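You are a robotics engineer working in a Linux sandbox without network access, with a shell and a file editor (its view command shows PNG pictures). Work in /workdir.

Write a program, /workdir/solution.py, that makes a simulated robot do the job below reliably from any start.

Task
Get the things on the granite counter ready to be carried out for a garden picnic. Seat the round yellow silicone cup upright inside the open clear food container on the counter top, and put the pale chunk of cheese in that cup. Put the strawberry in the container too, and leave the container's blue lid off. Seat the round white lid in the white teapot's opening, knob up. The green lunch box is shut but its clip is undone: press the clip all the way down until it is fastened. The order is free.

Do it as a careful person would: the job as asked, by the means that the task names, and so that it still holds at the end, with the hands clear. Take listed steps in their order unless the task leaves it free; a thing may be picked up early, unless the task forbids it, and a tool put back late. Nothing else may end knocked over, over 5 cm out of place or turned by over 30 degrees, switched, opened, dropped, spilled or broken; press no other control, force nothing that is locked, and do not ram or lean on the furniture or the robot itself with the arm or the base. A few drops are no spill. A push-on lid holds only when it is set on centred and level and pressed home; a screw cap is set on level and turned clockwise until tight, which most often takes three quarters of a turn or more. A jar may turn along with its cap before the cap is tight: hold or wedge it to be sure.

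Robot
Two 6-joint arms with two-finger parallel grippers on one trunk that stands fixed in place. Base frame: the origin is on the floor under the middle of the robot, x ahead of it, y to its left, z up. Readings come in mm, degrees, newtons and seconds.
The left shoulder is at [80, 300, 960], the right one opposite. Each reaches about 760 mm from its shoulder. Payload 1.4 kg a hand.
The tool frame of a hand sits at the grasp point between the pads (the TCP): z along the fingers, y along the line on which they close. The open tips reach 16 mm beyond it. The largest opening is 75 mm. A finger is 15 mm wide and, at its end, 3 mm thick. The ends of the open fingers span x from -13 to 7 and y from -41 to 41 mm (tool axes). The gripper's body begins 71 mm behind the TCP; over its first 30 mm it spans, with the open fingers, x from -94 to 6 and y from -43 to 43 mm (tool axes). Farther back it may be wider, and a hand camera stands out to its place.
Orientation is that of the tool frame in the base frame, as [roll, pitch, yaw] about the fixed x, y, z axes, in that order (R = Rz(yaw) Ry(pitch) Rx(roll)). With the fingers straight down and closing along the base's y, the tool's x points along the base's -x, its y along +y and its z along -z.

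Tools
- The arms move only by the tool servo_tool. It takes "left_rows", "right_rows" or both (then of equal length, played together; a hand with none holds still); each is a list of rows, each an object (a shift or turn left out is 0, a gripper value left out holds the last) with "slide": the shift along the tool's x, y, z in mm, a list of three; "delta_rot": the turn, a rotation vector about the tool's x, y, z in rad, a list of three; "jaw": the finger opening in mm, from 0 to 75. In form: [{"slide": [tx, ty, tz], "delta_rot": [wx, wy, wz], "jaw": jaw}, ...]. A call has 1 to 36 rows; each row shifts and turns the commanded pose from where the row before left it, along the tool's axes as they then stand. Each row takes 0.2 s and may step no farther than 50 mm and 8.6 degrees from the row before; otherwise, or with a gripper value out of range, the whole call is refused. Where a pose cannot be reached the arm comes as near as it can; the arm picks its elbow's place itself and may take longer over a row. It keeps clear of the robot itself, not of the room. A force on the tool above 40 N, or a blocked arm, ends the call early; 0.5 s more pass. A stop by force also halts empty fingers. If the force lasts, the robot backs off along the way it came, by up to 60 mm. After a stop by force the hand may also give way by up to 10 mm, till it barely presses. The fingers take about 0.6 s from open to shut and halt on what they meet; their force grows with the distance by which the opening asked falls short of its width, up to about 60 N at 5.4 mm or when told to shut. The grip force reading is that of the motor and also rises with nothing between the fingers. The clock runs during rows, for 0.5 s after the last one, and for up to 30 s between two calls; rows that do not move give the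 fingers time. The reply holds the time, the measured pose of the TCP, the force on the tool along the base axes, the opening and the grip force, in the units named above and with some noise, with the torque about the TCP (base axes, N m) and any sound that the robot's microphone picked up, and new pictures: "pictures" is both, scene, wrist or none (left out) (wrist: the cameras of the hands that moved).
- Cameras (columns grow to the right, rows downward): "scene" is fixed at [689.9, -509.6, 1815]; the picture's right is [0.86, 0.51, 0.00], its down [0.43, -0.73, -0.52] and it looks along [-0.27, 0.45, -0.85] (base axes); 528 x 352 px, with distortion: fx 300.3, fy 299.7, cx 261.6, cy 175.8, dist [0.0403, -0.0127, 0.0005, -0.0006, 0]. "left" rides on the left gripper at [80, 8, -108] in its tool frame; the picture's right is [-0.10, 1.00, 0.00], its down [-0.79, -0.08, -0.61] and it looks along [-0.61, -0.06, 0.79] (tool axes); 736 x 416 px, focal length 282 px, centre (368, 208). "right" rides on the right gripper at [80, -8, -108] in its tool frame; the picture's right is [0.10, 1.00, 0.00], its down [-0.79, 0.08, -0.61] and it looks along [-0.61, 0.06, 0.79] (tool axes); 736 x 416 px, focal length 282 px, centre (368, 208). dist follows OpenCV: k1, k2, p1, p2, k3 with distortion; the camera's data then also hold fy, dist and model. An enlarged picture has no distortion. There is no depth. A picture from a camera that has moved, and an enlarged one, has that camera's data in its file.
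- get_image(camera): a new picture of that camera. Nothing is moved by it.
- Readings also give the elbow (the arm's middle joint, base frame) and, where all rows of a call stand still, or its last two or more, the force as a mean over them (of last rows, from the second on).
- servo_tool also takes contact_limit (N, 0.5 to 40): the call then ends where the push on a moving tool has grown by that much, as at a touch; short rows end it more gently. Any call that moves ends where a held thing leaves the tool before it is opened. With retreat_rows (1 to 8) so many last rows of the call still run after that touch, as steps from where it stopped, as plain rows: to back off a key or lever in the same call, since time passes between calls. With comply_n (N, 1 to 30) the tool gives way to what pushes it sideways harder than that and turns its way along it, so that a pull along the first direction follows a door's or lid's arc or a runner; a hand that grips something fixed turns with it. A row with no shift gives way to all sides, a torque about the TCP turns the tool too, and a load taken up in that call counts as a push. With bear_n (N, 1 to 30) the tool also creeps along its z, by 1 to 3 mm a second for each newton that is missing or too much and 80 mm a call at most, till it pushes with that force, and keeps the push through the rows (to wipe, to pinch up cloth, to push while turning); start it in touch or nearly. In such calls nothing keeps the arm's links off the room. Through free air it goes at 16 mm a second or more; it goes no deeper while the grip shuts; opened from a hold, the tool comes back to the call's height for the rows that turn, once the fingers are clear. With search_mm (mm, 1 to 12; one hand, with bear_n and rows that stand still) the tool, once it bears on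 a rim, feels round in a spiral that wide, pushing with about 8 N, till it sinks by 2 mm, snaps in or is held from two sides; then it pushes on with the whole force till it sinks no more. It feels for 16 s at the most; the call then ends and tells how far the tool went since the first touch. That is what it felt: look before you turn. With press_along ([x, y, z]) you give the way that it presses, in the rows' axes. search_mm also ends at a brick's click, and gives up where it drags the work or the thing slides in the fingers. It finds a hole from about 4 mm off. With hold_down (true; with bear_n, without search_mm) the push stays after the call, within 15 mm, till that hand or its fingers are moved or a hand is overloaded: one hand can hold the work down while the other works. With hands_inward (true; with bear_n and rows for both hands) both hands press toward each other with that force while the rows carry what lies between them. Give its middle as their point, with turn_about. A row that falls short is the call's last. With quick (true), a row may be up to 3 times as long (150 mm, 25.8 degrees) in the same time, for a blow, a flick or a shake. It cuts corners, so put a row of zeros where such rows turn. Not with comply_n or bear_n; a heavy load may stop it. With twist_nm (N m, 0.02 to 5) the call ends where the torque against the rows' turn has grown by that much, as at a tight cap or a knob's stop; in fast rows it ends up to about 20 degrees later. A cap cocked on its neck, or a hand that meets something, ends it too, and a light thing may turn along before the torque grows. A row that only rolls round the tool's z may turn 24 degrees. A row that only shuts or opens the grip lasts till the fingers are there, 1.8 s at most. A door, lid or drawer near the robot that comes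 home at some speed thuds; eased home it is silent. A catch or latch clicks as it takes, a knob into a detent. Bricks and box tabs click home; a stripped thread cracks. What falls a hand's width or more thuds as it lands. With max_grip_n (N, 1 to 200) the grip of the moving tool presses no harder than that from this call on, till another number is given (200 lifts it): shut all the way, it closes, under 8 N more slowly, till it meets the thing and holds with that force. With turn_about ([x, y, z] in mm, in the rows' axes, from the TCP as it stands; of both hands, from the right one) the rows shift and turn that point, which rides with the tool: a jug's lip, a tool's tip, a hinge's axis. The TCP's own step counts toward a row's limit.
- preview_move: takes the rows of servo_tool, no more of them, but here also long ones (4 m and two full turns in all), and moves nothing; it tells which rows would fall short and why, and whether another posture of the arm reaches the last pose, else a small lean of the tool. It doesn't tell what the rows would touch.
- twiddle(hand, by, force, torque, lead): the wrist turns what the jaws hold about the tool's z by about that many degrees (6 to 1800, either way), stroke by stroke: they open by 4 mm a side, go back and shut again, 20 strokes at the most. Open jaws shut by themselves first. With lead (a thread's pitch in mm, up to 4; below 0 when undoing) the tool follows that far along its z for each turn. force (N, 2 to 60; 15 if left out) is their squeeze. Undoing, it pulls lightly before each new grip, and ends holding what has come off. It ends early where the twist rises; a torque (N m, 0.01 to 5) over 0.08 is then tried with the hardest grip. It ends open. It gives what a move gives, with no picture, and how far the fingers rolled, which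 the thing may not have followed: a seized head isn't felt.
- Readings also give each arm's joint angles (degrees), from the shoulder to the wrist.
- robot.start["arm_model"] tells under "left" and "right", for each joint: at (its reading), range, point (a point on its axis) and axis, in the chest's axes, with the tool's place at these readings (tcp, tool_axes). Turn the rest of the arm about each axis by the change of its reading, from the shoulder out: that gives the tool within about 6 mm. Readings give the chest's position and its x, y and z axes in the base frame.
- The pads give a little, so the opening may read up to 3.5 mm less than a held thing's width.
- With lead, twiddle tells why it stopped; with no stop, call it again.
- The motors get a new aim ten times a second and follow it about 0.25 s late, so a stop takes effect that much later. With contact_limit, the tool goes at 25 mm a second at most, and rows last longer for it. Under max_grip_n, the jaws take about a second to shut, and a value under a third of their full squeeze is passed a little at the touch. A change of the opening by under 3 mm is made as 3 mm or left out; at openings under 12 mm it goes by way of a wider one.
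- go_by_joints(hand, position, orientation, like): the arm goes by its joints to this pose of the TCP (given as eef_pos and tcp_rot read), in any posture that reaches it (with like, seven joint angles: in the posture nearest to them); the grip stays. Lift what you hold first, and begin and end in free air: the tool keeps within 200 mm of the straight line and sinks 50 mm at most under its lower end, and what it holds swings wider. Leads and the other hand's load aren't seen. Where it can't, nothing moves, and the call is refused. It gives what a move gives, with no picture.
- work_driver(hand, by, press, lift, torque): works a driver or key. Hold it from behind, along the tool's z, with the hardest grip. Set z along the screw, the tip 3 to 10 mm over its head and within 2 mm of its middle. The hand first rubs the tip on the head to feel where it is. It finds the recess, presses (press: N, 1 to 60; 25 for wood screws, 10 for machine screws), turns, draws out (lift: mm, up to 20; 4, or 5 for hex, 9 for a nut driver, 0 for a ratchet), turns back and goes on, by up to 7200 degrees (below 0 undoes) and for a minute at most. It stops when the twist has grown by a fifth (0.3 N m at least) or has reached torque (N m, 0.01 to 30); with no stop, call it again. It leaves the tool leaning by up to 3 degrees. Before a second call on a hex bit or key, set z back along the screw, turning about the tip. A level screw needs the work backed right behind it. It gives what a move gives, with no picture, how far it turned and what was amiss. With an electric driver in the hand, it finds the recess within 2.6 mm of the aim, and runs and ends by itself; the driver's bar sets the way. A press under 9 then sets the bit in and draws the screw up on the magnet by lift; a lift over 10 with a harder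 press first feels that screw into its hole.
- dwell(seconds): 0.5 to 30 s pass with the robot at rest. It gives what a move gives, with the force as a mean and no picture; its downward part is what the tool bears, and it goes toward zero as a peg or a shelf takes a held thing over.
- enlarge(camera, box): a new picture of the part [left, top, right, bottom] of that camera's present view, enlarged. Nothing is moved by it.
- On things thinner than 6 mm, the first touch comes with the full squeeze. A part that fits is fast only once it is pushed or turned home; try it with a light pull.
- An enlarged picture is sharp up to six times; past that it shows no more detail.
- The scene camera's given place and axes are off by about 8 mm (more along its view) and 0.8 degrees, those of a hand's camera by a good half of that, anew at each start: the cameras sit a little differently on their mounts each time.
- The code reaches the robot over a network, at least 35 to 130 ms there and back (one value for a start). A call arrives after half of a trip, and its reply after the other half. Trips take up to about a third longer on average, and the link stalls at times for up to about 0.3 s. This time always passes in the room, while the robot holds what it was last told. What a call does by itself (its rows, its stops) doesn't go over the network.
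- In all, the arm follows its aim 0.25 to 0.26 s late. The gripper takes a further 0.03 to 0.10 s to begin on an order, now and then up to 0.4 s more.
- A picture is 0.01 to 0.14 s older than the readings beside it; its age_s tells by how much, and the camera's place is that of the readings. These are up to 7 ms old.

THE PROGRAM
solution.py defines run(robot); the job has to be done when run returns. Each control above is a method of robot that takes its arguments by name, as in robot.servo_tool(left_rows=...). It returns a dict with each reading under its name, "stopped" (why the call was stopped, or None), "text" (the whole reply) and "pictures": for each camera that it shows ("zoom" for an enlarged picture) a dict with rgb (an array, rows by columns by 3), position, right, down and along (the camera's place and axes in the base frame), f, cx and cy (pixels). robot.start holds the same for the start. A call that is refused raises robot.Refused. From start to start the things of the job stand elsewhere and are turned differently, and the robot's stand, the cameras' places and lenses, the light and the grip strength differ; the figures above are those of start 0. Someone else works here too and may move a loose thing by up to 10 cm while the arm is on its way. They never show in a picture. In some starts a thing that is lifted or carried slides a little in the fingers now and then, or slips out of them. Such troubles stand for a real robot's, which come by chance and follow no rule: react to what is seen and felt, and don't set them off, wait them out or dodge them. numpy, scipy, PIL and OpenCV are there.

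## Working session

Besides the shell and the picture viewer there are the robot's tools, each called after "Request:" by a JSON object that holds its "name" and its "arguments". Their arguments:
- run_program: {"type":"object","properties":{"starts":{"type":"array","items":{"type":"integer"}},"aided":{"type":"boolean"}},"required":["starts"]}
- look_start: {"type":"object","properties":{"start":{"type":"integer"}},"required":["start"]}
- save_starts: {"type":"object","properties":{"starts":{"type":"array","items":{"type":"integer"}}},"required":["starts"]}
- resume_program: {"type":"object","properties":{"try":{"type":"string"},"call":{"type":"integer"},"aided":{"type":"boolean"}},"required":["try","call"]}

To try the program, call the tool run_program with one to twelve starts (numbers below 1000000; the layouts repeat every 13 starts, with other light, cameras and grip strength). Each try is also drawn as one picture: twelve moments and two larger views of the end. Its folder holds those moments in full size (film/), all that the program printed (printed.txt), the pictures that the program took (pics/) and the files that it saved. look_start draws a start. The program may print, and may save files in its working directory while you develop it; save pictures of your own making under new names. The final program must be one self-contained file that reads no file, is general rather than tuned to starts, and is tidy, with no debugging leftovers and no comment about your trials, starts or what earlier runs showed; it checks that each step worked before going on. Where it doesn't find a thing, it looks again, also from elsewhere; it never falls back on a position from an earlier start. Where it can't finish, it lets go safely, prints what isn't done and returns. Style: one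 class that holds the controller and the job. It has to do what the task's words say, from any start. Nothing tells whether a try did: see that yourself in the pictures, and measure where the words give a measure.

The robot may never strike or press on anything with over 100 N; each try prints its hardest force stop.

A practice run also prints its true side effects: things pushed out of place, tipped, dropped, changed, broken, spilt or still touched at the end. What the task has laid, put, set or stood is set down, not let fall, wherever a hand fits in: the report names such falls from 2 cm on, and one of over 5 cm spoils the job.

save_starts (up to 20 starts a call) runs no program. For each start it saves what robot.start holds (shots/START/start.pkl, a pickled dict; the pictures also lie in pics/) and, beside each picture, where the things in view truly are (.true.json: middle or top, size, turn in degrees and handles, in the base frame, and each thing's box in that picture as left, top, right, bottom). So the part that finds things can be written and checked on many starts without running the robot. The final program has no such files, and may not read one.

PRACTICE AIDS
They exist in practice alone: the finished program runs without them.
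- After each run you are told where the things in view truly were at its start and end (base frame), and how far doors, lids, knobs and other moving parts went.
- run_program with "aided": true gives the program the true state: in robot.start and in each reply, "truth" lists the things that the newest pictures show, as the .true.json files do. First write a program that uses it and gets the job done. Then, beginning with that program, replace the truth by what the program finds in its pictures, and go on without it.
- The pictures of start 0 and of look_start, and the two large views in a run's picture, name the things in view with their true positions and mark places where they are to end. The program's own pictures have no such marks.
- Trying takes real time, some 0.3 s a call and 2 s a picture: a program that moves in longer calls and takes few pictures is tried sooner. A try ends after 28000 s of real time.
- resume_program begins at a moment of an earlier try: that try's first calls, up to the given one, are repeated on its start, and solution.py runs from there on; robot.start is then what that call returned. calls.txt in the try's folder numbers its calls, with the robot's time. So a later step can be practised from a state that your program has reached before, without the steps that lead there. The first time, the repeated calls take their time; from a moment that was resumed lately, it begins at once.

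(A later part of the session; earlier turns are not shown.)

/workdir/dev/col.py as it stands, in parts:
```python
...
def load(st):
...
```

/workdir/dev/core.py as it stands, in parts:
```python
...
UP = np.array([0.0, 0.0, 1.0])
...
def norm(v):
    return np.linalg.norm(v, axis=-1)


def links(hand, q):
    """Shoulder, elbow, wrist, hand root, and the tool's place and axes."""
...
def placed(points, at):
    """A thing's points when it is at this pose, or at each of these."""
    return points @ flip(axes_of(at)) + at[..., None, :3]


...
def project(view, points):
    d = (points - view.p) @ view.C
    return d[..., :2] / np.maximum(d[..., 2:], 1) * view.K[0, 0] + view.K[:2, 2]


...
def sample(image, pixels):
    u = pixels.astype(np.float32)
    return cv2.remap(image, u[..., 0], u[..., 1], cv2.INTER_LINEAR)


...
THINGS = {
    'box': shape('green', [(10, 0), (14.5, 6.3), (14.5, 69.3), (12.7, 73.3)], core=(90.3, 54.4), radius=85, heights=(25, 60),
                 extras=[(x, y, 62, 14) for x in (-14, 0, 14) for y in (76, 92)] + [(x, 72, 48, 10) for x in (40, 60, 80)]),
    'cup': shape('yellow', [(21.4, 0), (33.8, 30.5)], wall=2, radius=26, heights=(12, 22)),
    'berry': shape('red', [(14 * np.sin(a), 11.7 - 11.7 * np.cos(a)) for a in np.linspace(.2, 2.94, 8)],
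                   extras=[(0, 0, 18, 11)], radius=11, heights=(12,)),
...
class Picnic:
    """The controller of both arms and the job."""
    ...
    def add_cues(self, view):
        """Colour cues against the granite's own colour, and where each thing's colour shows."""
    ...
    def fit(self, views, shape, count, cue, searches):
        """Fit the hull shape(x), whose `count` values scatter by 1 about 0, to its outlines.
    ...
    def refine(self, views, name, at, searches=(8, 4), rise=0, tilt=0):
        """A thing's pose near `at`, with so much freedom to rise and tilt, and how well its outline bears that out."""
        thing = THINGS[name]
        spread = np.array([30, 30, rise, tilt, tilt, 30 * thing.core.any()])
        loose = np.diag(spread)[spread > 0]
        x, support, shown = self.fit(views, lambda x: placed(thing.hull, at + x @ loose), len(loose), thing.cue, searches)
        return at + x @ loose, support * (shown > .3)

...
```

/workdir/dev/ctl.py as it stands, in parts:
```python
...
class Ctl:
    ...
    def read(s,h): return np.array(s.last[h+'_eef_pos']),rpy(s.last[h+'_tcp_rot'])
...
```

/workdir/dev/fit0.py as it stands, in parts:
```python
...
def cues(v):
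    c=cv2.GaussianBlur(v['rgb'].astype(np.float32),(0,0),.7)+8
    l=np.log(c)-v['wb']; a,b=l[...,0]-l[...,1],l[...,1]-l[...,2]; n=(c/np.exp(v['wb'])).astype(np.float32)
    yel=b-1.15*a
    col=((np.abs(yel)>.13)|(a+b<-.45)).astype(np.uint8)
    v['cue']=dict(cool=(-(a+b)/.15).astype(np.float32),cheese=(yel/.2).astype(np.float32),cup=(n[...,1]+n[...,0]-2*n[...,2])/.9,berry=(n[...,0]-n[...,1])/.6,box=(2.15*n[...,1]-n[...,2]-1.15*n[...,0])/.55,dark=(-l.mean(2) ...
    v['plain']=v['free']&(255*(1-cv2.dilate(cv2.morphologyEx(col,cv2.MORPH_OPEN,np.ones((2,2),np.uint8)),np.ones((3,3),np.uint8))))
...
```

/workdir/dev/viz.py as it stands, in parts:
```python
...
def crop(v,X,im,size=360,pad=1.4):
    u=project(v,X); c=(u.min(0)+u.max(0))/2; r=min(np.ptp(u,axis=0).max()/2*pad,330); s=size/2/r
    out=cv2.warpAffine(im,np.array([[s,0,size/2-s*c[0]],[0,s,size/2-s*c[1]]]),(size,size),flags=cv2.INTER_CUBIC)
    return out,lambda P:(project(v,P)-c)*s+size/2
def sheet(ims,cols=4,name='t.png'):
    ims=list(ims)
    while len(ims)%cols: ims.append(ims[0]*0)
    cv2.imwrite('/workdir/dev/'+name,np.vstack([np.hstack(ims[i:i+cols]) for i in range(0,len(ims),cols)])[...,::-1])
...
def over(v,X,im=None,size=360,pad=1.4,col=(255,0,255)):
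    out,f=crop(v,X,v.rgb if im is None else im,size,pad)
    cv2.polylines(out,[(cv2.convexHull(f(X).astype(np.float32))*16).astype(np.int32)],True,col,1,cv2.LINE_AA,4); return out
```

```bash
cd /workdir/dev && cat > bl1.py <<'E'
from lab import *
import sys
np.set_printoptions(precision=2)
for run in sys.argv[1:]:
    O=pickle.load(open(f'/workdir/runs/{run}/out.pkl','rb'))
    V,LG=pickle.load(open(f'/workdir/runs/{run}/log.pkl','rb'))
    def J(r): return np.array(r['right_joint angles'])[[0,1,3,4,5,6]]
    off=0; i0=5
    rows=[]
    for k,o in enumerate(O):
        i=5+k+(k>=len(O)//2)
        rows.append((o[1],o[2][-1],J(LG[i-1][3]),J(LG[i][3]),links('right',o[3]+o[2][-1])[4]-links('right',o[3])[4],np.array(LG[i][3]['right_eef_pos'])-LG[i-1][3]['right_eef_pos'],LG[i][3]['right_force']))
    lag=np.zeros(6); lp=np.zeros(3)
    for tag,d,a,b,dp,mp,F in rows:
        lag=lag+d-(b-a); lp=lp+dp-mp
        if tag[1]==0: print(tag[0],d[:5],'moved',(b-a)[:5].round(1),'lag',lag[:5].round(1),'mm',lp.round(1),np.round(F))
E
python3 bl1.py 038_start1
```

```text
stair [ 0.15  0.25 -0.25  0.25  0.2 ] moved [ 0.1  0.5 -0.2  0.   0.1] lag [ 0.1 -0.2 -0.   0.2  0.1] mm [-1.3 -0.3  1.8] [-8. -4. -5.]
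stair [ 0.15  0.25 -0.25  0.25  0.2 ] moved [ 0.1  0.1  1.2 -1.   0.1] lag [ 0.1 -0.1 -1.5  1.5  0.2] mm [-3.3 -0.1  6.3] [13.  3.  6.]
stair [ 0.15  0.25 -0.25  0.25  0.2 ] moved [ 0.  -0.1 -0.2  0.7  0. ] lag [ 0.3  0.2 -1.5  1.1  0.4] mm [-2.   1.1  5.7] [-6. -2. -3.]
stair [ 0.15  0.25 -0.25  0.25  0.2 ] moved [ 0.1  0.1  0.1 -0.2  0. ] lag [ 0.3  0.4 -1.9  1.5  0.6] mm [-2.   1.6  3.9] [ 0. -1. -0.]
stair [ 0.15  0.25 -0.25  0.25  0.2 ] moved [0.2 0.  0.1 0.1 0.1] lag [ 0.2  0.6 -2.2  1.7  0.7] mm [-1.1  0.7  3.8] [1. 0. 2.]
stair [ 0.15  0.25 -0.25  0.25  0.2 ] moved [ 0.3  0.2 -0.3  0.4  0.6] lag [ 0.1  0.7 -2.2  1.5  0.3] mm [-0.9  0.5  2.6] [-2. -1. -0.]
stair [ 0.15  0.25 -0.25  0.25  0.2 ] moved [ 0.  -0.1  0.   0.1 -0.1] lag [ 0.2  1.1 -2.4  1.7  0.6] mm [-0.1  1.4  0.8] [4. 1. 2.]
stair [ 0.15  0.25 -0.25  0.25  0.2 ] moved [ 0.2  0.2 -0.1  0.   0.5] lag [ 0.2  1.1 -2.6  1.9  0.3] mm [0.1 1.4 0.1] [-12.  -5.  -6.]
stair [ 0.15  0.25 -0.25  0.25  0.2 ] moved [ 0.1  0.6 -1.2  0.9  0. ] lag [ 0.3  0.8 -1.6  1.2  0.5] mm [-0.2  1.5 -0.2] [-7. -3. -5.]
stair [ 0.15  0.25 -0.25  0.25  0.2 ] moved [ 0.3  0.1  0.8 -0.4  0.1] lag [ 0.1  0.9 -2.7  1.9  0.6] mm [-0.6  0.3  3.8] [3. 1. 2.]
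stair [ 0.15  0.25 -0.25  0.25  0.2 ] moved [ 0.   0.3 -1.2  1.1  0.4] lag [ 0.3  0.9 -1.8  1.1  0.4] mm [0.1 1.5 0.8] [-8. -4. -4.]
stair [ 0.15  0.25 -0.25  0.25  0.2 ] moved [ 0.2  0.1  0.1 -0.2  0.2] lag [ 0.2  1.  -2.1  1.5  0.4] mm [ 0.4  1.2 -0.8] [8. 2. 5.]
stair [-0.15 -0.25  0.25 -0.25 -0.2 ] moved [ 0.   0.   0.2  0.  -0.1] lag [ 0.1  0.8 -2.   1.2  0.3] mm [0.2 0.1 2.6] [4. 0. 2.]
stair [-0.15 -0.25  0.25 -0.25 -0.2 ] moved [-0.1  0.   0.   0.   0. ] lag [ 0.   0.5 -1.8  1.   0.1] mm [-0.1 -1.   4.6] [-4. -2. -2.]
stair [-0.15 -0.25  0.25 -0.25 -0.2 ] moved [-0.1 -0.2  1.1 -1.3  0. ] lag [-0.   0.5 -2.6  2.1 -0.1] mm [-2.2 -1.4  8.1] [13.  5.  5.]
stair [-0.15 -0.25  0.25 -0.25 -0.2 ] moved [-0.1  0.  -0.1  0.3 -0.1] lag [-0.1  0.2 -2.3  1.5 -0.2] mm [-1.8 -2.4 10.1] [-4. -2. -3.]
stair [-0.15 -0.25  0.25 -0.25 -0.2 ] moved [ 0.   0.   0.2 -0.2 -0.4] lag [-0.3 -0.  -2.2  1.5  0. ] mm [-2.2 -4.  12.3] [-7. -2. -3.]
stair [-0.15 -0.25  0.25 -0.25 -0.2 ] moved [-0.2 -0.1  0.2 -0.6 -0.1] lag [-0.2 -0.2 -2.2  1.8 -0.1] mm [-2.8 -4.4 13.2] [9. 4. 4.]
stair [-0.15 -0.25  0.25 -0.25 -0.2 ] moved [-0.1  0.   0.   0.1  0. ] lag [-0.2 -0.4 -1.9  1.5 -0.3] mm [-3.4 -4.6 15.1] [3. 2. 0.]
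stair [-0.15 -0.25  0.25 -0.25 -0.2 ] moved [ 0.   0.  -0.1  0.1  0. ] lag [-0.4 -0.7 -1.6  1.1 -0.5] mm [-3.2 -5.5 16.2] [ 0.  1. -1.]
stair [-0.15 -0.25  0.25 -0.25 -0.2 ] moved [-0.3  0.  -0.6 -0.1 -0.7] lag [-0.2 -0.9 -0.8  1.   0. ] mm [-3.3 -5.5 11.8] [13.  5.  6.]
stair [-0.15 -0.25  0.25 -0.25 -0.2 ] moved [-0.1 -0.2  0.4 -0.1  0. ] lag [-0.3 -1.  -0.9  0.8 -0.2] mm [-3.9 -5.3 15.1] [8. 3. 3.]
stair [-0.15 -0.25  0.25 -0.25 -0.2 ] moved [-0.2 -0.5  0.9 -0.3 -0.1] lag [-0.2 -0.8 -1.5  0.9 -0.3] mm [-3.2 -4.9 16.9] [11.  6.  5.]
stair [-0.15 -0.25  0.25 -0.25 -0.2 ] moved [-0.3 -0.9  1.6 -1.1 -0.6] lag [-0.1 -0.1 -2.9  1.7  0.1] mm [-3.1 -3.7 17.3] [14.  6.  6.]
stair [ 0.15  0.25 -0.25  0.25  0.2 ] moved [0.2 0.  0.  0.  0.2] lag [-0.2  0.1 -3.1  2.   0.1] mm [-2.5 -3.8 16.1] [7. 2. 3.]
stair [ 0.15  0.25 -0.25  0.25  0.2 ] moved [ 0.   0.  -0.8  0.8 -0.1] lag [-0.   0.4 -2.6  1.4  0.4] mm [-0.8 -1.8 10.1] [-4. -2. -3.]
stair [ 0.15  0.25 -0.25  0.25  0.2 ] moved [ 0.1  0.  -0.1 -0.1  0.1] lag [ 0.1  0.6 -2.8  1.8  0.5] mm [-0.6 -1.4  7.8] [2. 1. 2.]
stair [ 0.15  0.25 -0.25  0.25  0.2 ] moved [ 0.1  0.  -0.2  0.3  0.4] lag [ 0.1  0.9 -2.8  1.7  0.3] mm [-0.1  0.4  5.3] [-6. -3. -3.]
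stair [ 0.15  0.25 -0.25  0.25  0.2 ] moved [ 0.1  0.   0.  -0.2  0.1] lag [ 0.2  1.1 -3.   2.2  0.4] mm [-0.   0.8  2.7] [4. 1. 3.]
stair [ 0.15  0.25 -0.25  0.25  0.2 ] moved [ 0.1  0.3 -0.6  0.4  0. ] lag [ 0.2  1.1 -2.7  2.   0.6] mm [-0.   1.1  1.4] [-6. -2. -3.]
stair [ 0.15  0.25 -0.25  0.25  0.2 ] moved [ 0.1  0.   0.  -0.1  0. ] lag [ 0.2  1.4 -2.9  2.4  0.8] mm [ 0.5  1.6 -0.4] [-6. -3. -4.]
stair [ 0.15  0.25 -0.25  0.25  0.2 ] moved [ 0.2  0.5 -0.7  0.7  0.6] lag [ 0.2  1.1 -2.5  1.9  0.4] mm [ 0.6  1.3 -0.4] [-9. -4. -3.]
stair [ 0.15  0.25 -0.25  0.25  0.2 ] moved [ 0.1  0.2 -0.2  0.4  0.1] lag [ 0.3  1.1 -2.5  1.8  0.5] mm [0.8 1.4 0.1] [-7. -4. -4.]
stair [ 0.15  0.25 -0.25  0.25  0.2 ] moved [ 0.1  0.6 -1.   0.8  0.3] lag [ 0.3  0.8 -1.8  1.2  0.4] mm [ 0.2  2.3 -0.1] [-14.  -5.  -6.]
stair [ 0.15  0.25 -0.25  0.25  0.2 ] moved [ 0.2  0.2 -0.1 -0.1  0.1] lag [ 0.3  0.9 -1.9  1.6  0.5] mm [ 0.1  1.3 -0.6] [2. 1. 3.]
stair [ 0.15  0.25 -0.25  0.25  0.2 ] moved [ 0.1  0.6 -1.   0.8  0.1] lag [ 0.3  0.5 -1.2  1.   0.6] mm [0.1 0.8 0.4] [-13.  -6.  -7.]
slow [-0.02  0.88  2.11 -3.33  0.91] moved [ 0.1  0.8  2.  -2.8  0.9] lag [ 0.2  0.6 -1.1  0.5  0.6] mm [ 1.5  0.  -0.3] [-5. -1. -1.]
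slow [-0.07 -1.39  2.74 -1.11 -0.94] moved [ 0.   0.1  2.4 -1.5 -0.5] lag [ 0.1 -0.9 -0.8  0.9  0.2] mm [-3.9 -1.4 13.3] [2. 0. 0.]
slow [-2.23 -2.1   0.61 -0.82  0.32] moved [-1.9 -1.9  0.   0.   0.1] lag [-0.2 -1.1 -0.1  0.   0.4] mm [-2.4 -5.  13.7] [-4. -2. -4.]
slow [-0.33 -0.56  1.11  5.23 -2.27] moved [-0.4 -1.2  2.4  4.1 -2. ] lag [-0.1 -0.5 -1.4  1.2  0.1] mm [-2.5 -3.5 12.2] [-7. -2. -4.]
slow [-0.86 -1.69  0.15 -1.06 -1.86] moved [-0.8 -1.2  0.  -1.2 -1.8] lag [-0.2 -1.  -1.3  1.3  0.1] mm [-4.1 -5.5 16.7] [7. 4. 3.]
slow [ 0.88 -0.18 -0.84  0.47  1.86] moved [ 0.5 -0.2 -1.1  0.8  1.2] lag [ 0.2 -0.9 -1.   1.   0.7] mm [-4.3 -1.5 14.7] [6. 1. 2.]
slow [ 2.72 -0.85  2.51 -1.26 -0.71] moved [ 2.7 -0.9  2.9 -1.4  0. ] lag [ 0.2 -0.9 -1.4  1.1  0. ] mm [-5.4 -0.6 17.1] [-4. -2. -4.]
slow [-3.08  0.27 -0.93 -0.45  1.3 ] moved [-2.6 -0.2 -0.3 -0.6  1.1] lag [-0.3 -0.4 -2.   1.3  0.2] mm [-1.9 -6.2 16.2] [-10.  -3.  -6.]
slow [-0.75  2.08 -0.34  0.7  -0.4 ] moved [-0.9  1.3 -1.3  0.9 -0.4] lag [-0.1  0.4 -1.1  1.1  0.2] mm [ 0.5 -3.   0.1] [-9. -2. -4.]
slow [ 0.88 -2.63 -3.13 -0.27  0.44] moved [ 0.8 -1.6 -2.5 -0.3  0.4] lag [-0.  -0.7 -1.7  1.1  0.2] mm [-5.3 -3.5 17.4] [-9. -3. -6.]
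slow [ 1.84  0.66  0.4  -1.22  0.58] moved [ 1.6  0.   0.  -0.8  0.5] lag [ 0.2 -0.  -1.3  0.7  0.3] mm [-2.  -0.9  8.1] [-5. -2. -4.]
slow [ 0.84 -0.67  2.74 -0.66  1.36] moved [ 0.8 -0.5  3.8 -1.5  1.1] lag [ 0.2 -0.2 -2.4  1.5  0.6] mm [-4.3 -1.4 15.3] [-2. -1. -3.]
slow [ 4.15  0.38 -1.05  0.11 -0.78] moved [ 4.3  0.  -1.4  0.1 -0.1] lag [ 0.1  0.2 -2.   1.5 -0.1] mm [-3.2  0.4  7.9] [-6. -4. -4.]
slow [-1.17 -1.13  0.94  2.11 -1.67] moved [-0.8 -0.9  1.5  2.  -1.9] lag [-0.3 -0.  -2.6  1.6  0.1] mm [-2.7 -4.5 14.5] [-11.  -4.  -8.]
dither2 [-3.12  1.55 -0.62 -1.59 -0.59] moved [-3.4  0.8 -1.4 -1.4 -0.7] lag [ 0.   0.7 -1.8  1.5  0.3] mm [ 0.4 -0.9  0.4] [-5. -1. -3.]
dither2 [-0.65  0.42 -0.35 -0.32 -1.5 ] moved [-0.5  1.4 -0.6 -0.5 -1.2] lag [-0.1 -0.3 -1.5  1.6 -0. ] mm [-3.  -3.4  8.8] [ 0.  0. -0.]
dither2 [ 0.17 -0.14 -0.32 -0.11  0.71] moved [ 0.1 -0.1  0.3 -0.4  0.3] lag [-0.1 -0.3 -2.2  1.9  0.4] mm [-4.1 -4.1 13.1] [-3. -1. -1.]
dither2 [-0.3  -0.13  2.41 -1.83  0.55] moved [-0.4 -0.3  1.8 -1.2  0.8] lag [ 0.  -0.1 -1.5  1.3  0.1] mm [-3.3 -1.5  9. ] [6. 2. 3.]
dither2 [-0.94  0.28  0.46  0.64  1.18] moved [-0.9 -0.1  0.3  0.7  1.1] lag [-0.   0.2 -1.4  1.2  0.2] mm [-1.1 -2.2  3.7] [-3. -1. -2.]
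dither2 [ 0.32  0.17 -0.46 -0.73  1.13] moved [ 0.3  0.1 -0.1 -0.9  1. ] lag [ 0.   0.3 -1.7  1.4  0.3] mm [-1.3 -1.5  4.5] [4. 1. 3.]
dither2 [ 0.29  0.42 -2.03  1.77  0.02] moved [ 0.3  0.3 -1.5  1.4  0.2] lag [-0.   0.4 -2.3  1.8  0.1] mm [-1.7 -1.4  6.1] [-2. -1. -2.]
dither2 [ 0.18 -0.01  0.07  0.4  -1.03] moved [ 0.3 -0.1  0.4  0.2 -1. ] lag [-0.1  0.5 -2.6  2.   0.1] mm [-1.3 -2.4  6.7] [-0. -1. -1.]
dither2 [ 0.29 -1.46  2.38  0.33 -0.71] moved [ 0.1 -1.2  2.6  0.5 -0.8] lag [ 0.1  0.3 -2.8  1.8  0.2] mm [-2.4 -2.  12. ] [-4. -2. -4.]
dither2 [ 2.76  0.31 -1.3   0.54 -0.25] moved [ 2.7  0.5 -2.1  0.6 -0.3] lag [ 0.1  0.1 -2.   1.7  0.3] mm [-3.3 -0.9  8.3] [10.  4.  5.]
dither2 [-1.49  0.3  -0.67 -0.41  0.09] moved [-1.3  0.   0.3 -0.8  0.2] lag [-0.1  0.4 -3.   2.1  0.1] mm [-2.5 -2.7 12.3] [-3. -2. -4.]
dither2 [-0.55 -1.57 -0.34 -1.91 -0.28] moved [-0.6 -1.6 -1.1 -1.4 -0.2] lag [-0.   0.4 -2.2  1.6  0.1] mm [-1.3 -1.9  7.1] [-6. -3. -4.]
dither1 [-0.18  0.86 -0.96  0.39 -0.87] moved [-0.2  1.  -1.1  0.3 -0.9] lag [-0.   0.3 -2.1  1.7  0.1] mm [-1.9 -1.2  7.1] [-5. -2. -4.]
dither1 [-2.6   3.24 -0.05 -0.18  0.56] moved [-2.6  3.6 -0.7  0.4  0.2] lag [-0.  -0.1 -1.4  1.1  0.5] mm [-2.2 -2.5  8.2] [ 2.  0. -0.]
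dither1 [ 0.62 -0.74  0.67 -0.11 -0.1 ] moved [ 0.6 -0.6  1.4 -0.4  0.1] lag [ 0.  -0.2 -2.2  1.4  0.3] mm [-3.5 -1.9 14.4] [-2. -1. -1.]
dither1 [ 0.53 -1.27 -0.62  0.12 -0.34] moved [ 0.6 -2.  -0.6 -0.1 -0.1] lag [-0.1  0.5 -2.2  1.6  0. ] mm [-0.3 -2.   5.2] [4. 1. 2.]
dither1 [-0.63 -0.1   0.58 -0.37  4.99] moved [-0.8  0.3  1.  -0.5  4.6] lag [ 0.1  0.1 -2.6  1.8  0.4] mm [-3.2 -1.  14. ] [2. 1. 0.]
dither1 [-0.42  1.06  1.02  0.2  -1.43] moved [-0.4  1.   0.7  0.4 -1.2] lag [ 0.1  0.2 -2.3  1.6  0.2] mm [-2.6 -1.5 10.3] [7. 2. 3.]
dither1 [ 0.22 -0.49 -0.49 -0.03  0.86] moved [ 0.3 -0.6 -0.9  0.2  0.7] lag [ 0.   0.3 -1.9  1.3  0.3] mm [-1.4 -1.4  6.5] [6. 1. 3.]
dither1 [-0.68  1.    0.75  0.03 -1.15] moved [-0.8  1.2  0.1  0.1 -1. ] lag [ 0.1  0.1 -1.2  1.3  0.2] mm [-2.1 -0.4  4.3] [-3. -2. -1.]
dither1 [ 0.66  0.34 -0.16  0.1  -0.39] moved [ 0.9  0.6 -0.3  0.3 -0.4] lag [-0.1 -0.2 -1.1  1.1  0.2] mm [-2.1 -2.7  6.8] [3. 1. 2.]
dither1 [ 0.39 -0.58 -0.43  0.01 -1.27] moved [ 0.2 -1.6  0.7 -0.8 -1.1] lag [ 0.1  0.8 -2.2  1.9  0. ] mm [-0.4 -0.4  0.9] [-9. -3. -5.]
dither1 [ 0.19 -0.42 -0.8  -1.16 -0.37] moved [ 0.4  0.4 -1.5 -0.5 -0.3] lag [-0.1 -0.  -1.5  1.2 -0. ] mm [-2.2 -2.6  7.5] [8. 2. 4.]
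dither1 [ 0.36 -0.87  0.47  0.36  0.03] moved [ 0.2 -0.6 -0.3  0.7 -0.2] lag [ 0.  -0.3 -0.8  0.9  0.2] mm [-2.9 -1.2  6. ] [5. 2. 2.]
```

```bash
cd /workdir && grep -n -B12 -A8 "down lid" runs/034_start1/printed.txt | cut -c1-200 | head -40; grep -n "down lid\|check lid" runs/0{28,29,3}*/printed.txt | cut -c1-220
```

```text
4- [34] look right 397 moved [-1.3 -0.3 -1.9] at [ 496.7 -284.3 1028.3] tilt 47
5-   take lid [ 513.6 -283.1  934. ] [  0.   0. 180.] d [ 0.6 -0.1  0. ] sup 0.80 fill 0.86 TRUE [ 515. -283.  934.] -9.0 0
6-   shut lid gap 18.6 26.1 TRUE [ 515. -282.  934.] -9.0 0
7- [43] look right 404 moved [-0.4  1.6  0.6] at [ 498.  -281.9 1042.2] tilt 49
8-   hold [-0.9  0.2  2.5 -0.2  0.6  0.4  0. ]
9-   in hand lid [ 497.6 -281.8 1023.6] [  -0.2   26.1 -180. ] d [ 2.2  0.5 -0.8] sup 0.67 fill 0.48 gap 18.6 25.5 TRUE [ 497. -282. 1024.] -10.0 25
10-   put risk 0.6609668219172848 [  0.    0.  110.5]
11- [45] look right 177 moved [ 0.5 -0.5 -0.8] at [ 623.2 -292.2 1119.8] tilt 54
12-   hold [ 0.4  0.5  0.4  0.3 -0.5 -0.8  0. ]
13-   in hand lid [ 624.5 -291.6 1100.7] [  -0.7   21.  -179. ] d [ 0.3 -0.  -0.7] sup 0.81 fill 0.08 gap 18.6 25.7 TRUE [ 623. -291. 1102.] -9.0 21
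14-   host teapot [ 746.9 -291.1  972.9] [  0.   0. 300.] d [-2.  -0.1  0. ] sup 0.65 fill 0.84 gap 18.6 25.7 TRUE [ 749. -286.  973.] -57.0 0
15- [55] look right False moved [0. 0. 0.] at [ 739.1 -292.4 1065.9] tilt 75
16:   down lid [ 747.4 -291.6 1048.6] [   0.    -0.6 -178.9] d [ 0.7 -0.5  4.1] sup 0.00 gap 18.6 24.9 TRUE [ 746. -290. 1049.] -8.0 1
17- [60] look right 274 moved [ 0.  -0.1 -0.9] at [ 689.  -313.9 1066.2] tilt 59
18-   check teapot [ 749.7 -291.7  972.9] [  0.   0. 300.] d [ 2.8 -0.6  0. ] sup 0.64 TRUE [ 749. -286.  973.] -57.0 0
19-   check lid [ 761.2 -297.1 1040.6] [0.6 7.8 0. ] d [ 8.8 -5.2 -2.2] sup 0.61 fill 0.82 TRUE [ 749. -290. 1044.] -8.0 6
20-TROUBLE the lid did not stay where it was put
21- [62] look right 167 moved [ 0.2 -0.2  0.2] at [ 655.8 -336.4 1048.9] tilt 49
22-   locate teapot [ 749.1 -291.9  972.9] [  0.   0. 300.] d [ 2.2 -0.8  0. ] sup 0.62 TRUE [ 749. -286.  973.] -57.0 0
23- [64] look right 205 moved [-0.4 -2.5 -1.1] at [ 685.8 -340.7 1067.4] tilt 65
24-   check teapot [ 749.7 -291.5  972.9] [  0.   0. 300.] d [0.6 0.4 0. ] sup 0.57 TRUE [ 749. -286.  973.] -57.0 0
--
27- [66] look right 163 moved [ 0.3 -0.7 -0. ] at [ 616.5 -293.9 1118.9] tilt 52
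28-   take lid [ 750.8 -293.3 1042.9] [-0.4 11.6  0. ] d [0.7 0.1 0. ] sup 0.68 fill 0.55 TRUE [ 749. -290. 1044.] -8.0 6
29-   shut lid gap 18.6 28.6 TRUE [ 749. -290. 1044.] -8.0 6
30- [78] look right 174 moved [ 0.1  1.5 -0.4] at [ 601.6 -293.1 1129.3] tilt 52
31-   hold [ 1.5  1.5 -4.3  0.1 -5.3  0.5  0. ]
32-   in hand lid [ 596.3 -291.6 1113.9] [-0.1 26.9 -0.2] d [-1.6  1.8 -0.2] sup 0.80 fill 0.08 gap 18.6 28.5 TRUE [ 598. -292. 1114.] -9.0 27
33-   put risk 0.728154705653904 [  0.    0.  110.5]
34- [80] look right 208 moved [-0.1  0.2  0.6] at [ 624.8 -293.  1131.1] tilt 55
35-   hold [-1.4 -0.6  2.9 -0.3  0.7 -0.8  0. ]
36-   in hand lid [ 623.2 -292.3 1115.1] [-0.9 25.1  1.1] d [ 2.8 -1.1 -0.3] sup 0.80 fill 0.06 gap 18.6 28.4 TRUE [ 622. -292. 1116.] -8.0 24
37-   host teapot [ 747.1 -291.4  972.9] [  0.   0. 300.] d [-2.   0.5  0. ] sup 0.69 fill 0.81 gap 18.6 28.4 TRUE [ 749. -286.  973.] -57.0 0
38- [92] look right False moved [0. 0. 0.] at [ 742.2 -292.4 1064.2] tilt 81
39:   down lid [ 747.8 -291.5 1049.2] [-0.1 -1.   0.7] d [ 1.1 -0.1  4.7] sup 0.00 gap 18.6 28.3 TRUE [ 747. -291. 1049.] -8.0 2
40- [97] look right 166 moved [ 0.1 -3.   0. ] at [ 680.9 -268.9 1082.1] tilt 62
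41-   check teapot [ 749.4 -291.9  972.9] [  0.   0. 300.] d [ 2.3 -0.6  0. ] sup 0.55 TRUE [ 749. -286.  973.] -57.0 0
42-   check lid [ 741.4 -293.9 1043.8] [-1.4  1.   0. ] d [-8.4 -2.5  0.8] sup 0.77 fill 0.61 TRUE [ 749. -290. 1044.] -8.0 6
43-mark lid call 97
44-berry namespace(risk=np.float64(5.117425572952134), hand='right', pinch=np.int64(19), yaw=np.float64(220.0), goal=array([ 605.1,  -42.6,  929.9,    4.3,    8.2, -163.8]))
runs/028_start0/printed.txt:24:   down lid [ 620.8 -294.7 1045.5] [ -0.2  -0.2 179.7] d [0.3 0.  1. ] sup 0.00 gap 18.7 29.9 TRUE [ 610. -295. 1046.] -141.0 0
runs/028_start0/printed.txt:27:   check lid [ 619.2 -294.  1043.5] [ 1. -0.  0.] d [-1.4  1.2  0.5] sup 0.42 fill 0.92 TRUE [ 613. -293. 1043.] -136.0 0
runs/034_start1/printed.txt:16:   down lid [ 747.4 -291.6 1048.6] [   0.    -0.6 -178.9] d [ 0.7 -0.5  4.1] sup 0.00 gap 18.6 24.9 TRUE [ 746. -290. 1049.] -8.0 1
runs/034_start1/printed.txt:19:   check lid [ 761.2 -297.1 1040.6] [0.6 7.8 0. ] d [ 8.8 -5.2 -2.2] sup 0.61 fill 0.82 TRUE [ 749. -290. 1044.] -8.0 6
runs/034_start1/printed.txt:25:   check lid [ 750.8 -293.  1042.9] [-0.4 11.6  0. ] d [-3.  -1.6  0.3] sup 0.78 fill 0.84 TRUE [ 749. -290. 1044.] -8.0 6
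runs/034_start1/printed.txt:39:   down lid [ 747.8 -291.5 1049.2] [-0.1 -1.   0.7] d [ 1.1 -0.1  4.7] sup 0.00 gap 18.6 28.3 TRUE [ 747. -291. 1049.] -8.0 2
runs/034_start1/printed.txt:42:   check lid [ 741.4 -293.9 1043.8] [-1.4  1.   0. ] d [-8.4 -2.5  0.8] sup 0.77 fill 0.61 TRUE [ 749. -290. 1044.] -8.0 6
runs/034_start9/printed.txt:16:   down lid [ 792.7 -277.1 1045.4] [-0.  -0.1  1.4] d [-0.3 -0.3  0.9] sup 0.00 gap 19.1 28.0 TRUE [ 786. -279. 1051.] 66.0 1
runs/034_start9/printed.txt:19:   check lid [ 785.2 -278.5 1046.5] [-10.6   8.6   0. ] d [-10.8  -5.4   4. ] sup 0.42 fill 0.79 TRUE [ 787. -279. 1044.] 67.0 6
runs/034_start9/printed.txt:25:   check lid [ 786.  -278.  1045.2] [-6.3  5.6  0. ] d [-8.9 -3.6  2.4] sup 0.41 fill 0.70 TRUE [ 787. -279. 1044.] 67.0 6
runs/034_start9/printed.txt:39:   down lid [ 791.  -277.6 1046.8] [ 0.2 -0.2  3.5] d [-0.8 -0.2  2.3] sup 0.00 gap 19.2 26.3 TRUE [ 786. -280. 1046.] 73.0 1
runs/034_start9/printed.txt:42:   check lid [ 787.7 -279.7 1043.7] [0.1 0.2 0. ] d [-5.3 -2.6  0.7] sup 0.43 fill 0.73 TRUE [ 785. -279. 1043.] 71.0 0
```

```bash
cd /workdir/dev && cat v1.py && cat v2.py && cat viz.py && python3 v1.py 034_start1 60 62 64 97
```

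```text
from viz import *
V,L=pickle.load(open(f'/workdir/runs/{sys.argv[1]}/log.pkl','rb'))
ns=list(map(int,sys.argv[2:]))
ims=[]
for d in V:
    if d['n'] in ns:
        im=d['rgb'][0:300,168:568].copy(); cv2.putText(im,str(d['n']),(4,16),0,.6,(255,0,0),2); ims.append(im)
sheet(ims,4)
from viz import *
V,L=pickle.load(open(f'../runs/027_start0/log.pkl','rb'))
V={d['n']:SimpleNamespace(**d) for d in V}
ims=[]
cup=THINGS['cup'].hull
a=np.radians(np.arange(0,360,5)); ring=lambda r,z: np.c_[r*np.cos(a),r*np.sin(a),0*a+z]
def show(v,Xs,size=500,pad=1.3):
    out,f=crop(v,np.vstack(Xs),v.rgb,size,pad)
    for X in Xs: cv2.polylines(out,[(cv2.convexHull(f(X).astype(np.float32))*16).astype(np.int32)],True,(255,0,255),1,cv2.LINE_AA,4)
    return out
for n,at in ((77,standing(583.6,217.7)),(84,standing(582.8,214.5,0,53.5)),(100,standing(583.5,113.3,0,3))):
    ims.append(show(V[n],[placed(cup,at),placed(ring(33.8,30.5),at)]))
at=standing(620.3,-294.9)
ims.append(show(V[145],[placed(ring(41.8,117.8),at),placed(ring(38,117.8),at)]))
at=standing(416.2,-32.4)
ims.append(show(V[134],[placed(THINGS['lid'].hull,at),placed(ring(37,0),at),placed(ring(10,35),at)]))
ims.append(show(V[156],[placed(THINGS['lid'].hull,standing(619,-296,0,109))]))
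sheet(ims,3)
from off1 import *
def draw(v,X,im,col=(255,0,255),s=1):
    if ((X-v.p)@v.C[:,2]).min()<10: return
    u=cv2.convexHull(project(v,X).astype(np.float32))[:,0]
    cv2.polylines(im,[(((u+.5)*s-.5)*16).astype(np.int32)],True,col,1,cv2.LINE_AA,4)
def crop(v,X,im,size=360,pad=1.4):
    u=project(v,X); c=(u.min(0)+u.max(0))/2; r=min(np.ptp(u,axis=0).max()/2*pad,330); s=size/2/r
    out=cv2.warpAffine(im,np.array([[s,0,size/2-s*c[0]],[0,s,size/2-s*c[1]]]),(size,size),flags=cv2.INTER_CUBIC)
    return out,lambda P:(project(v,P)-c)*s+size/2
def sheet(ims,cols=4,name='t.png'):
    ims=list(ims)
    while len(ims)%cols: ims.append(ims[0]*0)
    cv2.imwrite('/workdir/dev/'+name,np.vstack([np.hstack(ims[i:i+cols]) for i in range(0,len(ims),cols)])[...,::-1])
def grey(a): return np.dstack([np.clip(a*200+30,0,255).astype(np.uint8)]*3)
def over(v,X,im=None,size=360,pad=1.4,col=(255,0,255)):
    out,f=crop(v,X,v.rgb if im is None else im,size,pad)
    cv2.polylines(out,[(cv2.convexHull(f(X).astype(np.float32))*16).astype(np.int32)],True,col,1,cv2.LINE_AA,4); return out
```

View /workdir/dev/t.png

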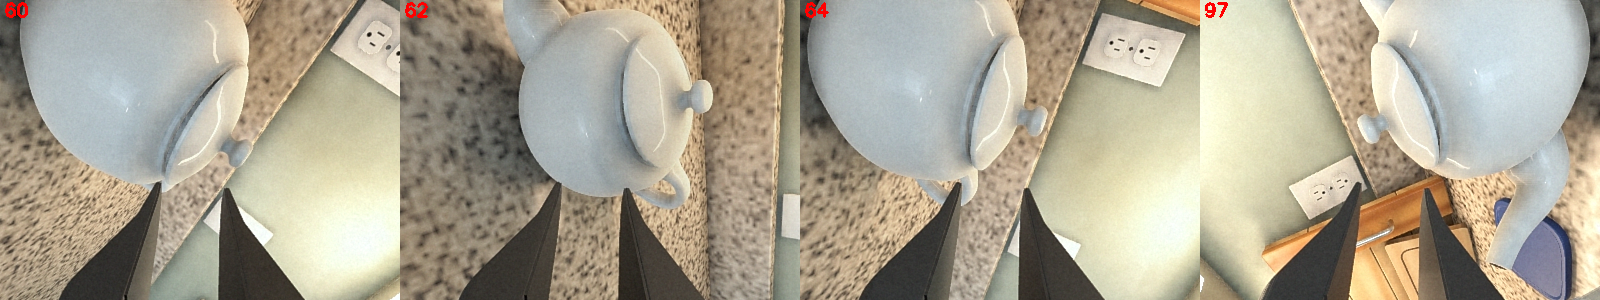

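```bash
cd /workdir/dev && cat > v3.py <<'E'
from viz import *
ims=[]
for a in sys.argv[1:]:
    run,n=a.split(':')
    V,L=pickle.load(open(f'/workdir/runs/{run}/log.pkl','rb'))
    v=SimpleNamespace(**[d for d in V if d['n']==int(n)][0])
    pot=v.at['teapot']; X=placed(THINGS['lid'].hull,np.r_[pot[:3]+109*UP,0,0,0])
    im,f=crop(v,X,v.rgb,400,1.5); cv2.putText(im,a,(4,16),0,.5,(255,0,0),1); ims.append(im)
    d=pot[:3]+120*UP-v.p; print(a,'dist',norm(d).round(),'dip',np.degrees(np.arcsin(-d[2]/norm(d))).round(),'head',np.degrees(np.arctan2(d[1],d[0])).round())
sheet(ims,4)
E
grep -B2 "check lid" ../runs/028_start0/printed.txt ../runs/034_start9/printed.txt | grep look | cut -c1-80; python3 v3.py 034_start1:60 034_start1:62 034_start1:97 034_start9:61 034_start9:63 034_start9:65 034_start9:97 027_start0:156
```

```text
../runs/028_start0/printed.txt- [58] look right 179 moved [ 0.3 -0.2 -0.3] at [ 
../runs/034_start9/printed.txt- [61] look right 175 moved [ 0.7 -2.4  4.6] at [ 
../runs/034_start9/printed.txt- [65] look right 198 moved [ 0.4  1.8 -1. ] at [ 
../runs/034_start9/printed.txt- [97] look right 201 moved [ 0.5 -2.   0.1] at [ 
034_start1:60 dist 189.0 dip 17.0 head -15.0
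034_start1:62 dist 208.0 dip 34.0 head -0.0
034_start1:97 dist 201.0 dip 21.0 head 16.0
034_start9:61 dist 207.0 dip 22.0 head 30.0
034_start9:63 dist 210.0 dip 27.0 head 14.0
034_start9:65 dist 244.0 dip 19.0 head 14.0
034_start9:97 dist 203.0 dip 20.0 head 31.0
027_start0:156 dist 190.0 dip 34.0 head 1.0
```

View /workdir/dev/t.png

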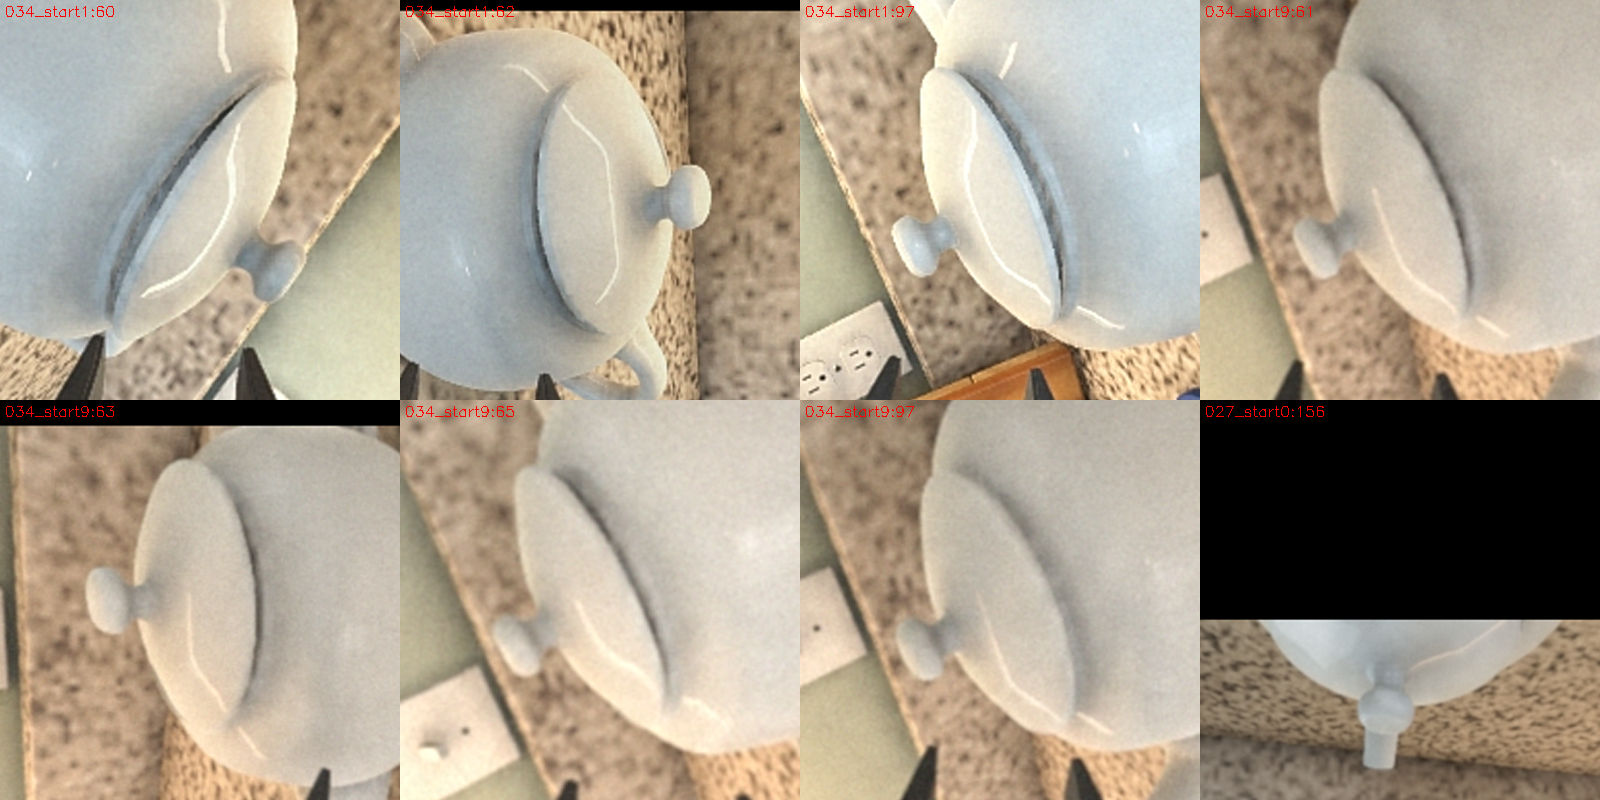

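```bash
cd /workdir/dev && cat off1.py | head -32; cat > lidchk.py <<'E'
from viz import *
def loadview(run,n):
    V,L=pickle.load(open(f'/workdir/runs/{run}/log.pkl','rb'))
    v=SimpleNamespace(**[d for d in V if d['n']==int(n)][0])
    c=Picnic(SimpleNamespace(start={})); c.white={v.hand:v.white}; c.at=v.at; c.edge=360; c.add_cues(v)
    return c,v
if __name__=='__main__':
  ims=[]
  for a in sys.argv[1:]:
    c,v=loadview(*a.split(':'))
    pot,s=c.refine([v],'teapot',c.at['teapot'],rise=5)
    seat=np.r_[pot[:3]+109*UP,0,0,0]
    loose=np.diag([.5,.5,5,0,0,0])[:3]
    x,sup,sh=c.fit([v],lambda x:placed(THINGS['lid'].hull,seat+x@loose),3,'cool',(8,4))
    h=np.degrees(np.arctan2(*(v.p-pot[:3])[1::-1]))
    A=np.radians(h+np.arange(-60,61,3)); Z=np.arange(0,20,.5)
    P=seat[:3]+np.stack(np.broadcast_arrays(42*np.cos(A)[:,None],42*np.sin(A)[:,None],Z),-1)
    g=sample(v.cues['dark']*.6,project(v,P)); slit=g.max(1)-np.median(g,1)
    print(a,'pot',(pot-c.at['teapot'])[:3],round(s,2),'lid',x@loose[:,:3],round(sup,2),'slit',np.percentile(slit,[25,50,80]).round(2).tolist())
    ims.append(over(v,placed(THINGS['lid'].hull,seat),size=400))
  sheet(ims,4)
E
python3 lidchk.py 034_start1:60 034_start1:62 034_start1:64 034_start1:97 034_start9:61 034_start9:63 034_start9:65 034_start9:97 028_start0:58
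```

```text
import sys,glob,pickle,time,json
from core import *
np.set_printoptions(suppress=True,precision=1,linewidth=190)
NAME={'box':'lunch box','cup':'muffin cup','berry':'strawberry','cheese':'parmesan chunk','teapot':'teapot','lid':'teapot lid','container':'food container'}
def truth(st): return {a['name']:a for a in json.load(open(f'../shots/{st%13}/pics/000_scene.true.json'))['things']}
EDGE={0:360,1:410,2:410,3:310,4:410,5:410,6:360,7:360,8:360,9:410,10:360,11:360,12:510}
def build(st):
    log=pickle.load(open(glob.glob(f'../runs/00[56]_start{st}/log.pkl')[0],'rb'))
    c=Picnic(SimpleNamespace(start=log[0])); V=[]
    for h in SIDE:
        L=[r for r in log[1:] if h in r.get('pictures',{})]
        c.reply=L[0]; c.calibrate(h,[(r['pictures'][h],r[h+'_finger_gap']) for r in L[:2]])
        for r in (L[1:] if len(L)==6 else L[2:7]): c.reply=r; V.append(c.view_of(h,r['pictures'][h]))
    V=c.map_counter(V); c.robot=None
    return c,V
if __name__=='__main__':
  for st in map(int,sys.argv[1:]):
    t=time.time(); c,V=build(st); t1=time.time(); T=truth(st); s=''
    pickle.dump((c,V),open(f'/tmp/sv{st}.pkl','wb'))
    A=[];B=[]
    for n in THINGS:
        at,sup=c.find(V,n)
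        if at is None: s+=f' {n} NONE'; continue
        if n=='teapot': at[2]=c.teapot_yaw(V,at)
        c.at[n]=at; tr=T[NAME[n]]; d=at[:2]-tr['centre'][:2]
        if n=='teapot': d-=3.7*turn(2,tr['yaw'])[:2,0]
        if n=='box': d[0]-=3.6
        A.append(d@[1,1j]+np.array(tr['centre'][:2])@[1,1j]);B.append(np.array(tr['centre'][:2])@[1,1j])
        per=360 if n=='teapot' else 180
        s+=f' {n[:4]} {d[0]:.0f},{d[1]:.0f}'+(f',{(at[2]-tr["yaw"]+per/2)%per-per/2:.0f}°' if n in('box','cheese','teapot','container') else '')+f'({sup:.2f})'
    A,B=np.array(A),np.array(B); k=np.linalg.lstsq(np.c_[B-B.mean(),np.ones(len(B))],A,rcond=None)[0]
    print(st,len(V),f'edge{c.edge-EDGE[st%13]:.0f} sc{100*abs(k[0])-100:.2f}',s,f't {t1-t:.0f}+{time.time()-t1:.0f}',flush=True)
034_start1:60 pot [ 3.  -0.6 -0.6] 0.66 lid [ 33.8 -12.7  -7.7] 0.45 slit [0.27, 0.34, 0.48]
034_start1:62 pot [ 2.9 -0.5 -1.1] 0.64 lid [-1.5  0.  -1.7] 0.44 slit [0.26, 0.35, 0.42]
034_start1:64 pot [0.6 0.4 0. ] 0.6 lid [ 35.6   0.  -10.8] 0.59 slit [0.33, 0.42, 0.55]
034_start1:97 pot [ 0.7 -2.   1.9] 0.62 lid [-0.1 -0.3 -3.3] 0.7 slit [0.36, 0.42, 0.53]
034_start9:61 pot [ 0.  -0.  -0.1] 0.6 lid [-0.1 -3.7 -0.8] 0.36 slit [0.34, 0.41, 0.51]
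034_start9:63 pot [-0.2  0.3 -0.1] 0.65 lid [-0.  -5.  -0.9] 0.34 slit [0.24, 0.34, 0.46]
034_start9:65 pot [ 0.5  0.1 -0.4] 0.57 lid [-0.  -5.2 -0.4] 0.37 slit [0.26, 0.35, 0.46]
034_start9:97 pot [0.5 0.1 0.9] 0.63 lid [-3.6 -1.6 -0.6] 0.43 slit [0.25, 0.26, 0.3]
028_start0:58 pot [-0.1 -0.1 -0.3] 0.67 lid [-0.   1.7  0.4] 0.44 slit [0.06, 0.08, 0.22]
```

```bash
cd /workdir/dev && python3 - <<'E'
s=open('lidchk.py').read()
s=s.replace("loose=np.diag([.5,.5,5,0,0,0])[:3]","loose=np.diag([.5,.5,5,0,0,0])[2:3]").replace("seat+x@loose),3,","seat+x@loose),1,")
s=s.replace("slit=g.max(1)-np.median(g,1)","slit=ndimage.white_tophat(g,(1,14)).max(1)").replace("np.arange(0,20,.5)","np.arange(-2,24,.5)").replace("slit,[25,50,80]).round(2).tolist()","slit*100,[25,50,80]).round(0).tolist()")
open('lidchk.py','w').write(s)
E
python3 lidchk.py 034_start1:60 034_start1:62 034_start1:64 034_start1:97 034_start9:61 034_start9:63 034_start9:65 034_start9:97 028_start0:58
```

```text
034_start1:60 pot [ 3.  -0.6 -0.6] 0.66 lid [0.  0.  0.2] 0.23 slit [28.0, 35.0, 47.0]
034_start1:62 pot [ 2.9 -0.5 -1.1] 0.64 lid [ 0.   0.  -2.7] 0.44 slit [13.0, 22.0, 35.0]
034_start1:64 pot [0.6 0.4 0. ] 0.6 lid [ 0.   0.  -1.9] 0.53 slit [35.0, 41.0, 51.0]
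034_start1:97 pot [ 0.7 -2.   1.9] 0.62 lid [ 0.   0.  -3.3] 0.78 slit [33.0, 39.0, 50.0]
034_start9:61 pot [ 0.  -0.  -0.1] 0.6 lid [ 0.  0. -2.] 0.27 slit [29.0, 38.0, 44.0]
034_start9:63 pot [-0.2  0.3 -0.1] 0.65 lid [ 0.   0.  -2.7] 0.22 slit [13.0, 31.0, 42.0]
034_start9:65 pot [ 0.5  0.1 -0.4] 0.57 lid [ 0.   0.  -2.4] 0.18 slit [21.0, 33.0, 40.0]
034_start9:97 pot [0.5 0.1 0.9] 0.63 lid [ 0.   0.  -1.6] 0.37 slit [11.0, 13.0, 22.0]
028_start0:58 pot [-0.1 -0.1 -0.3] 0.67 lid [0.  0.  0.2] 0.42 slit [6.0, 8.0, 27.0]
```

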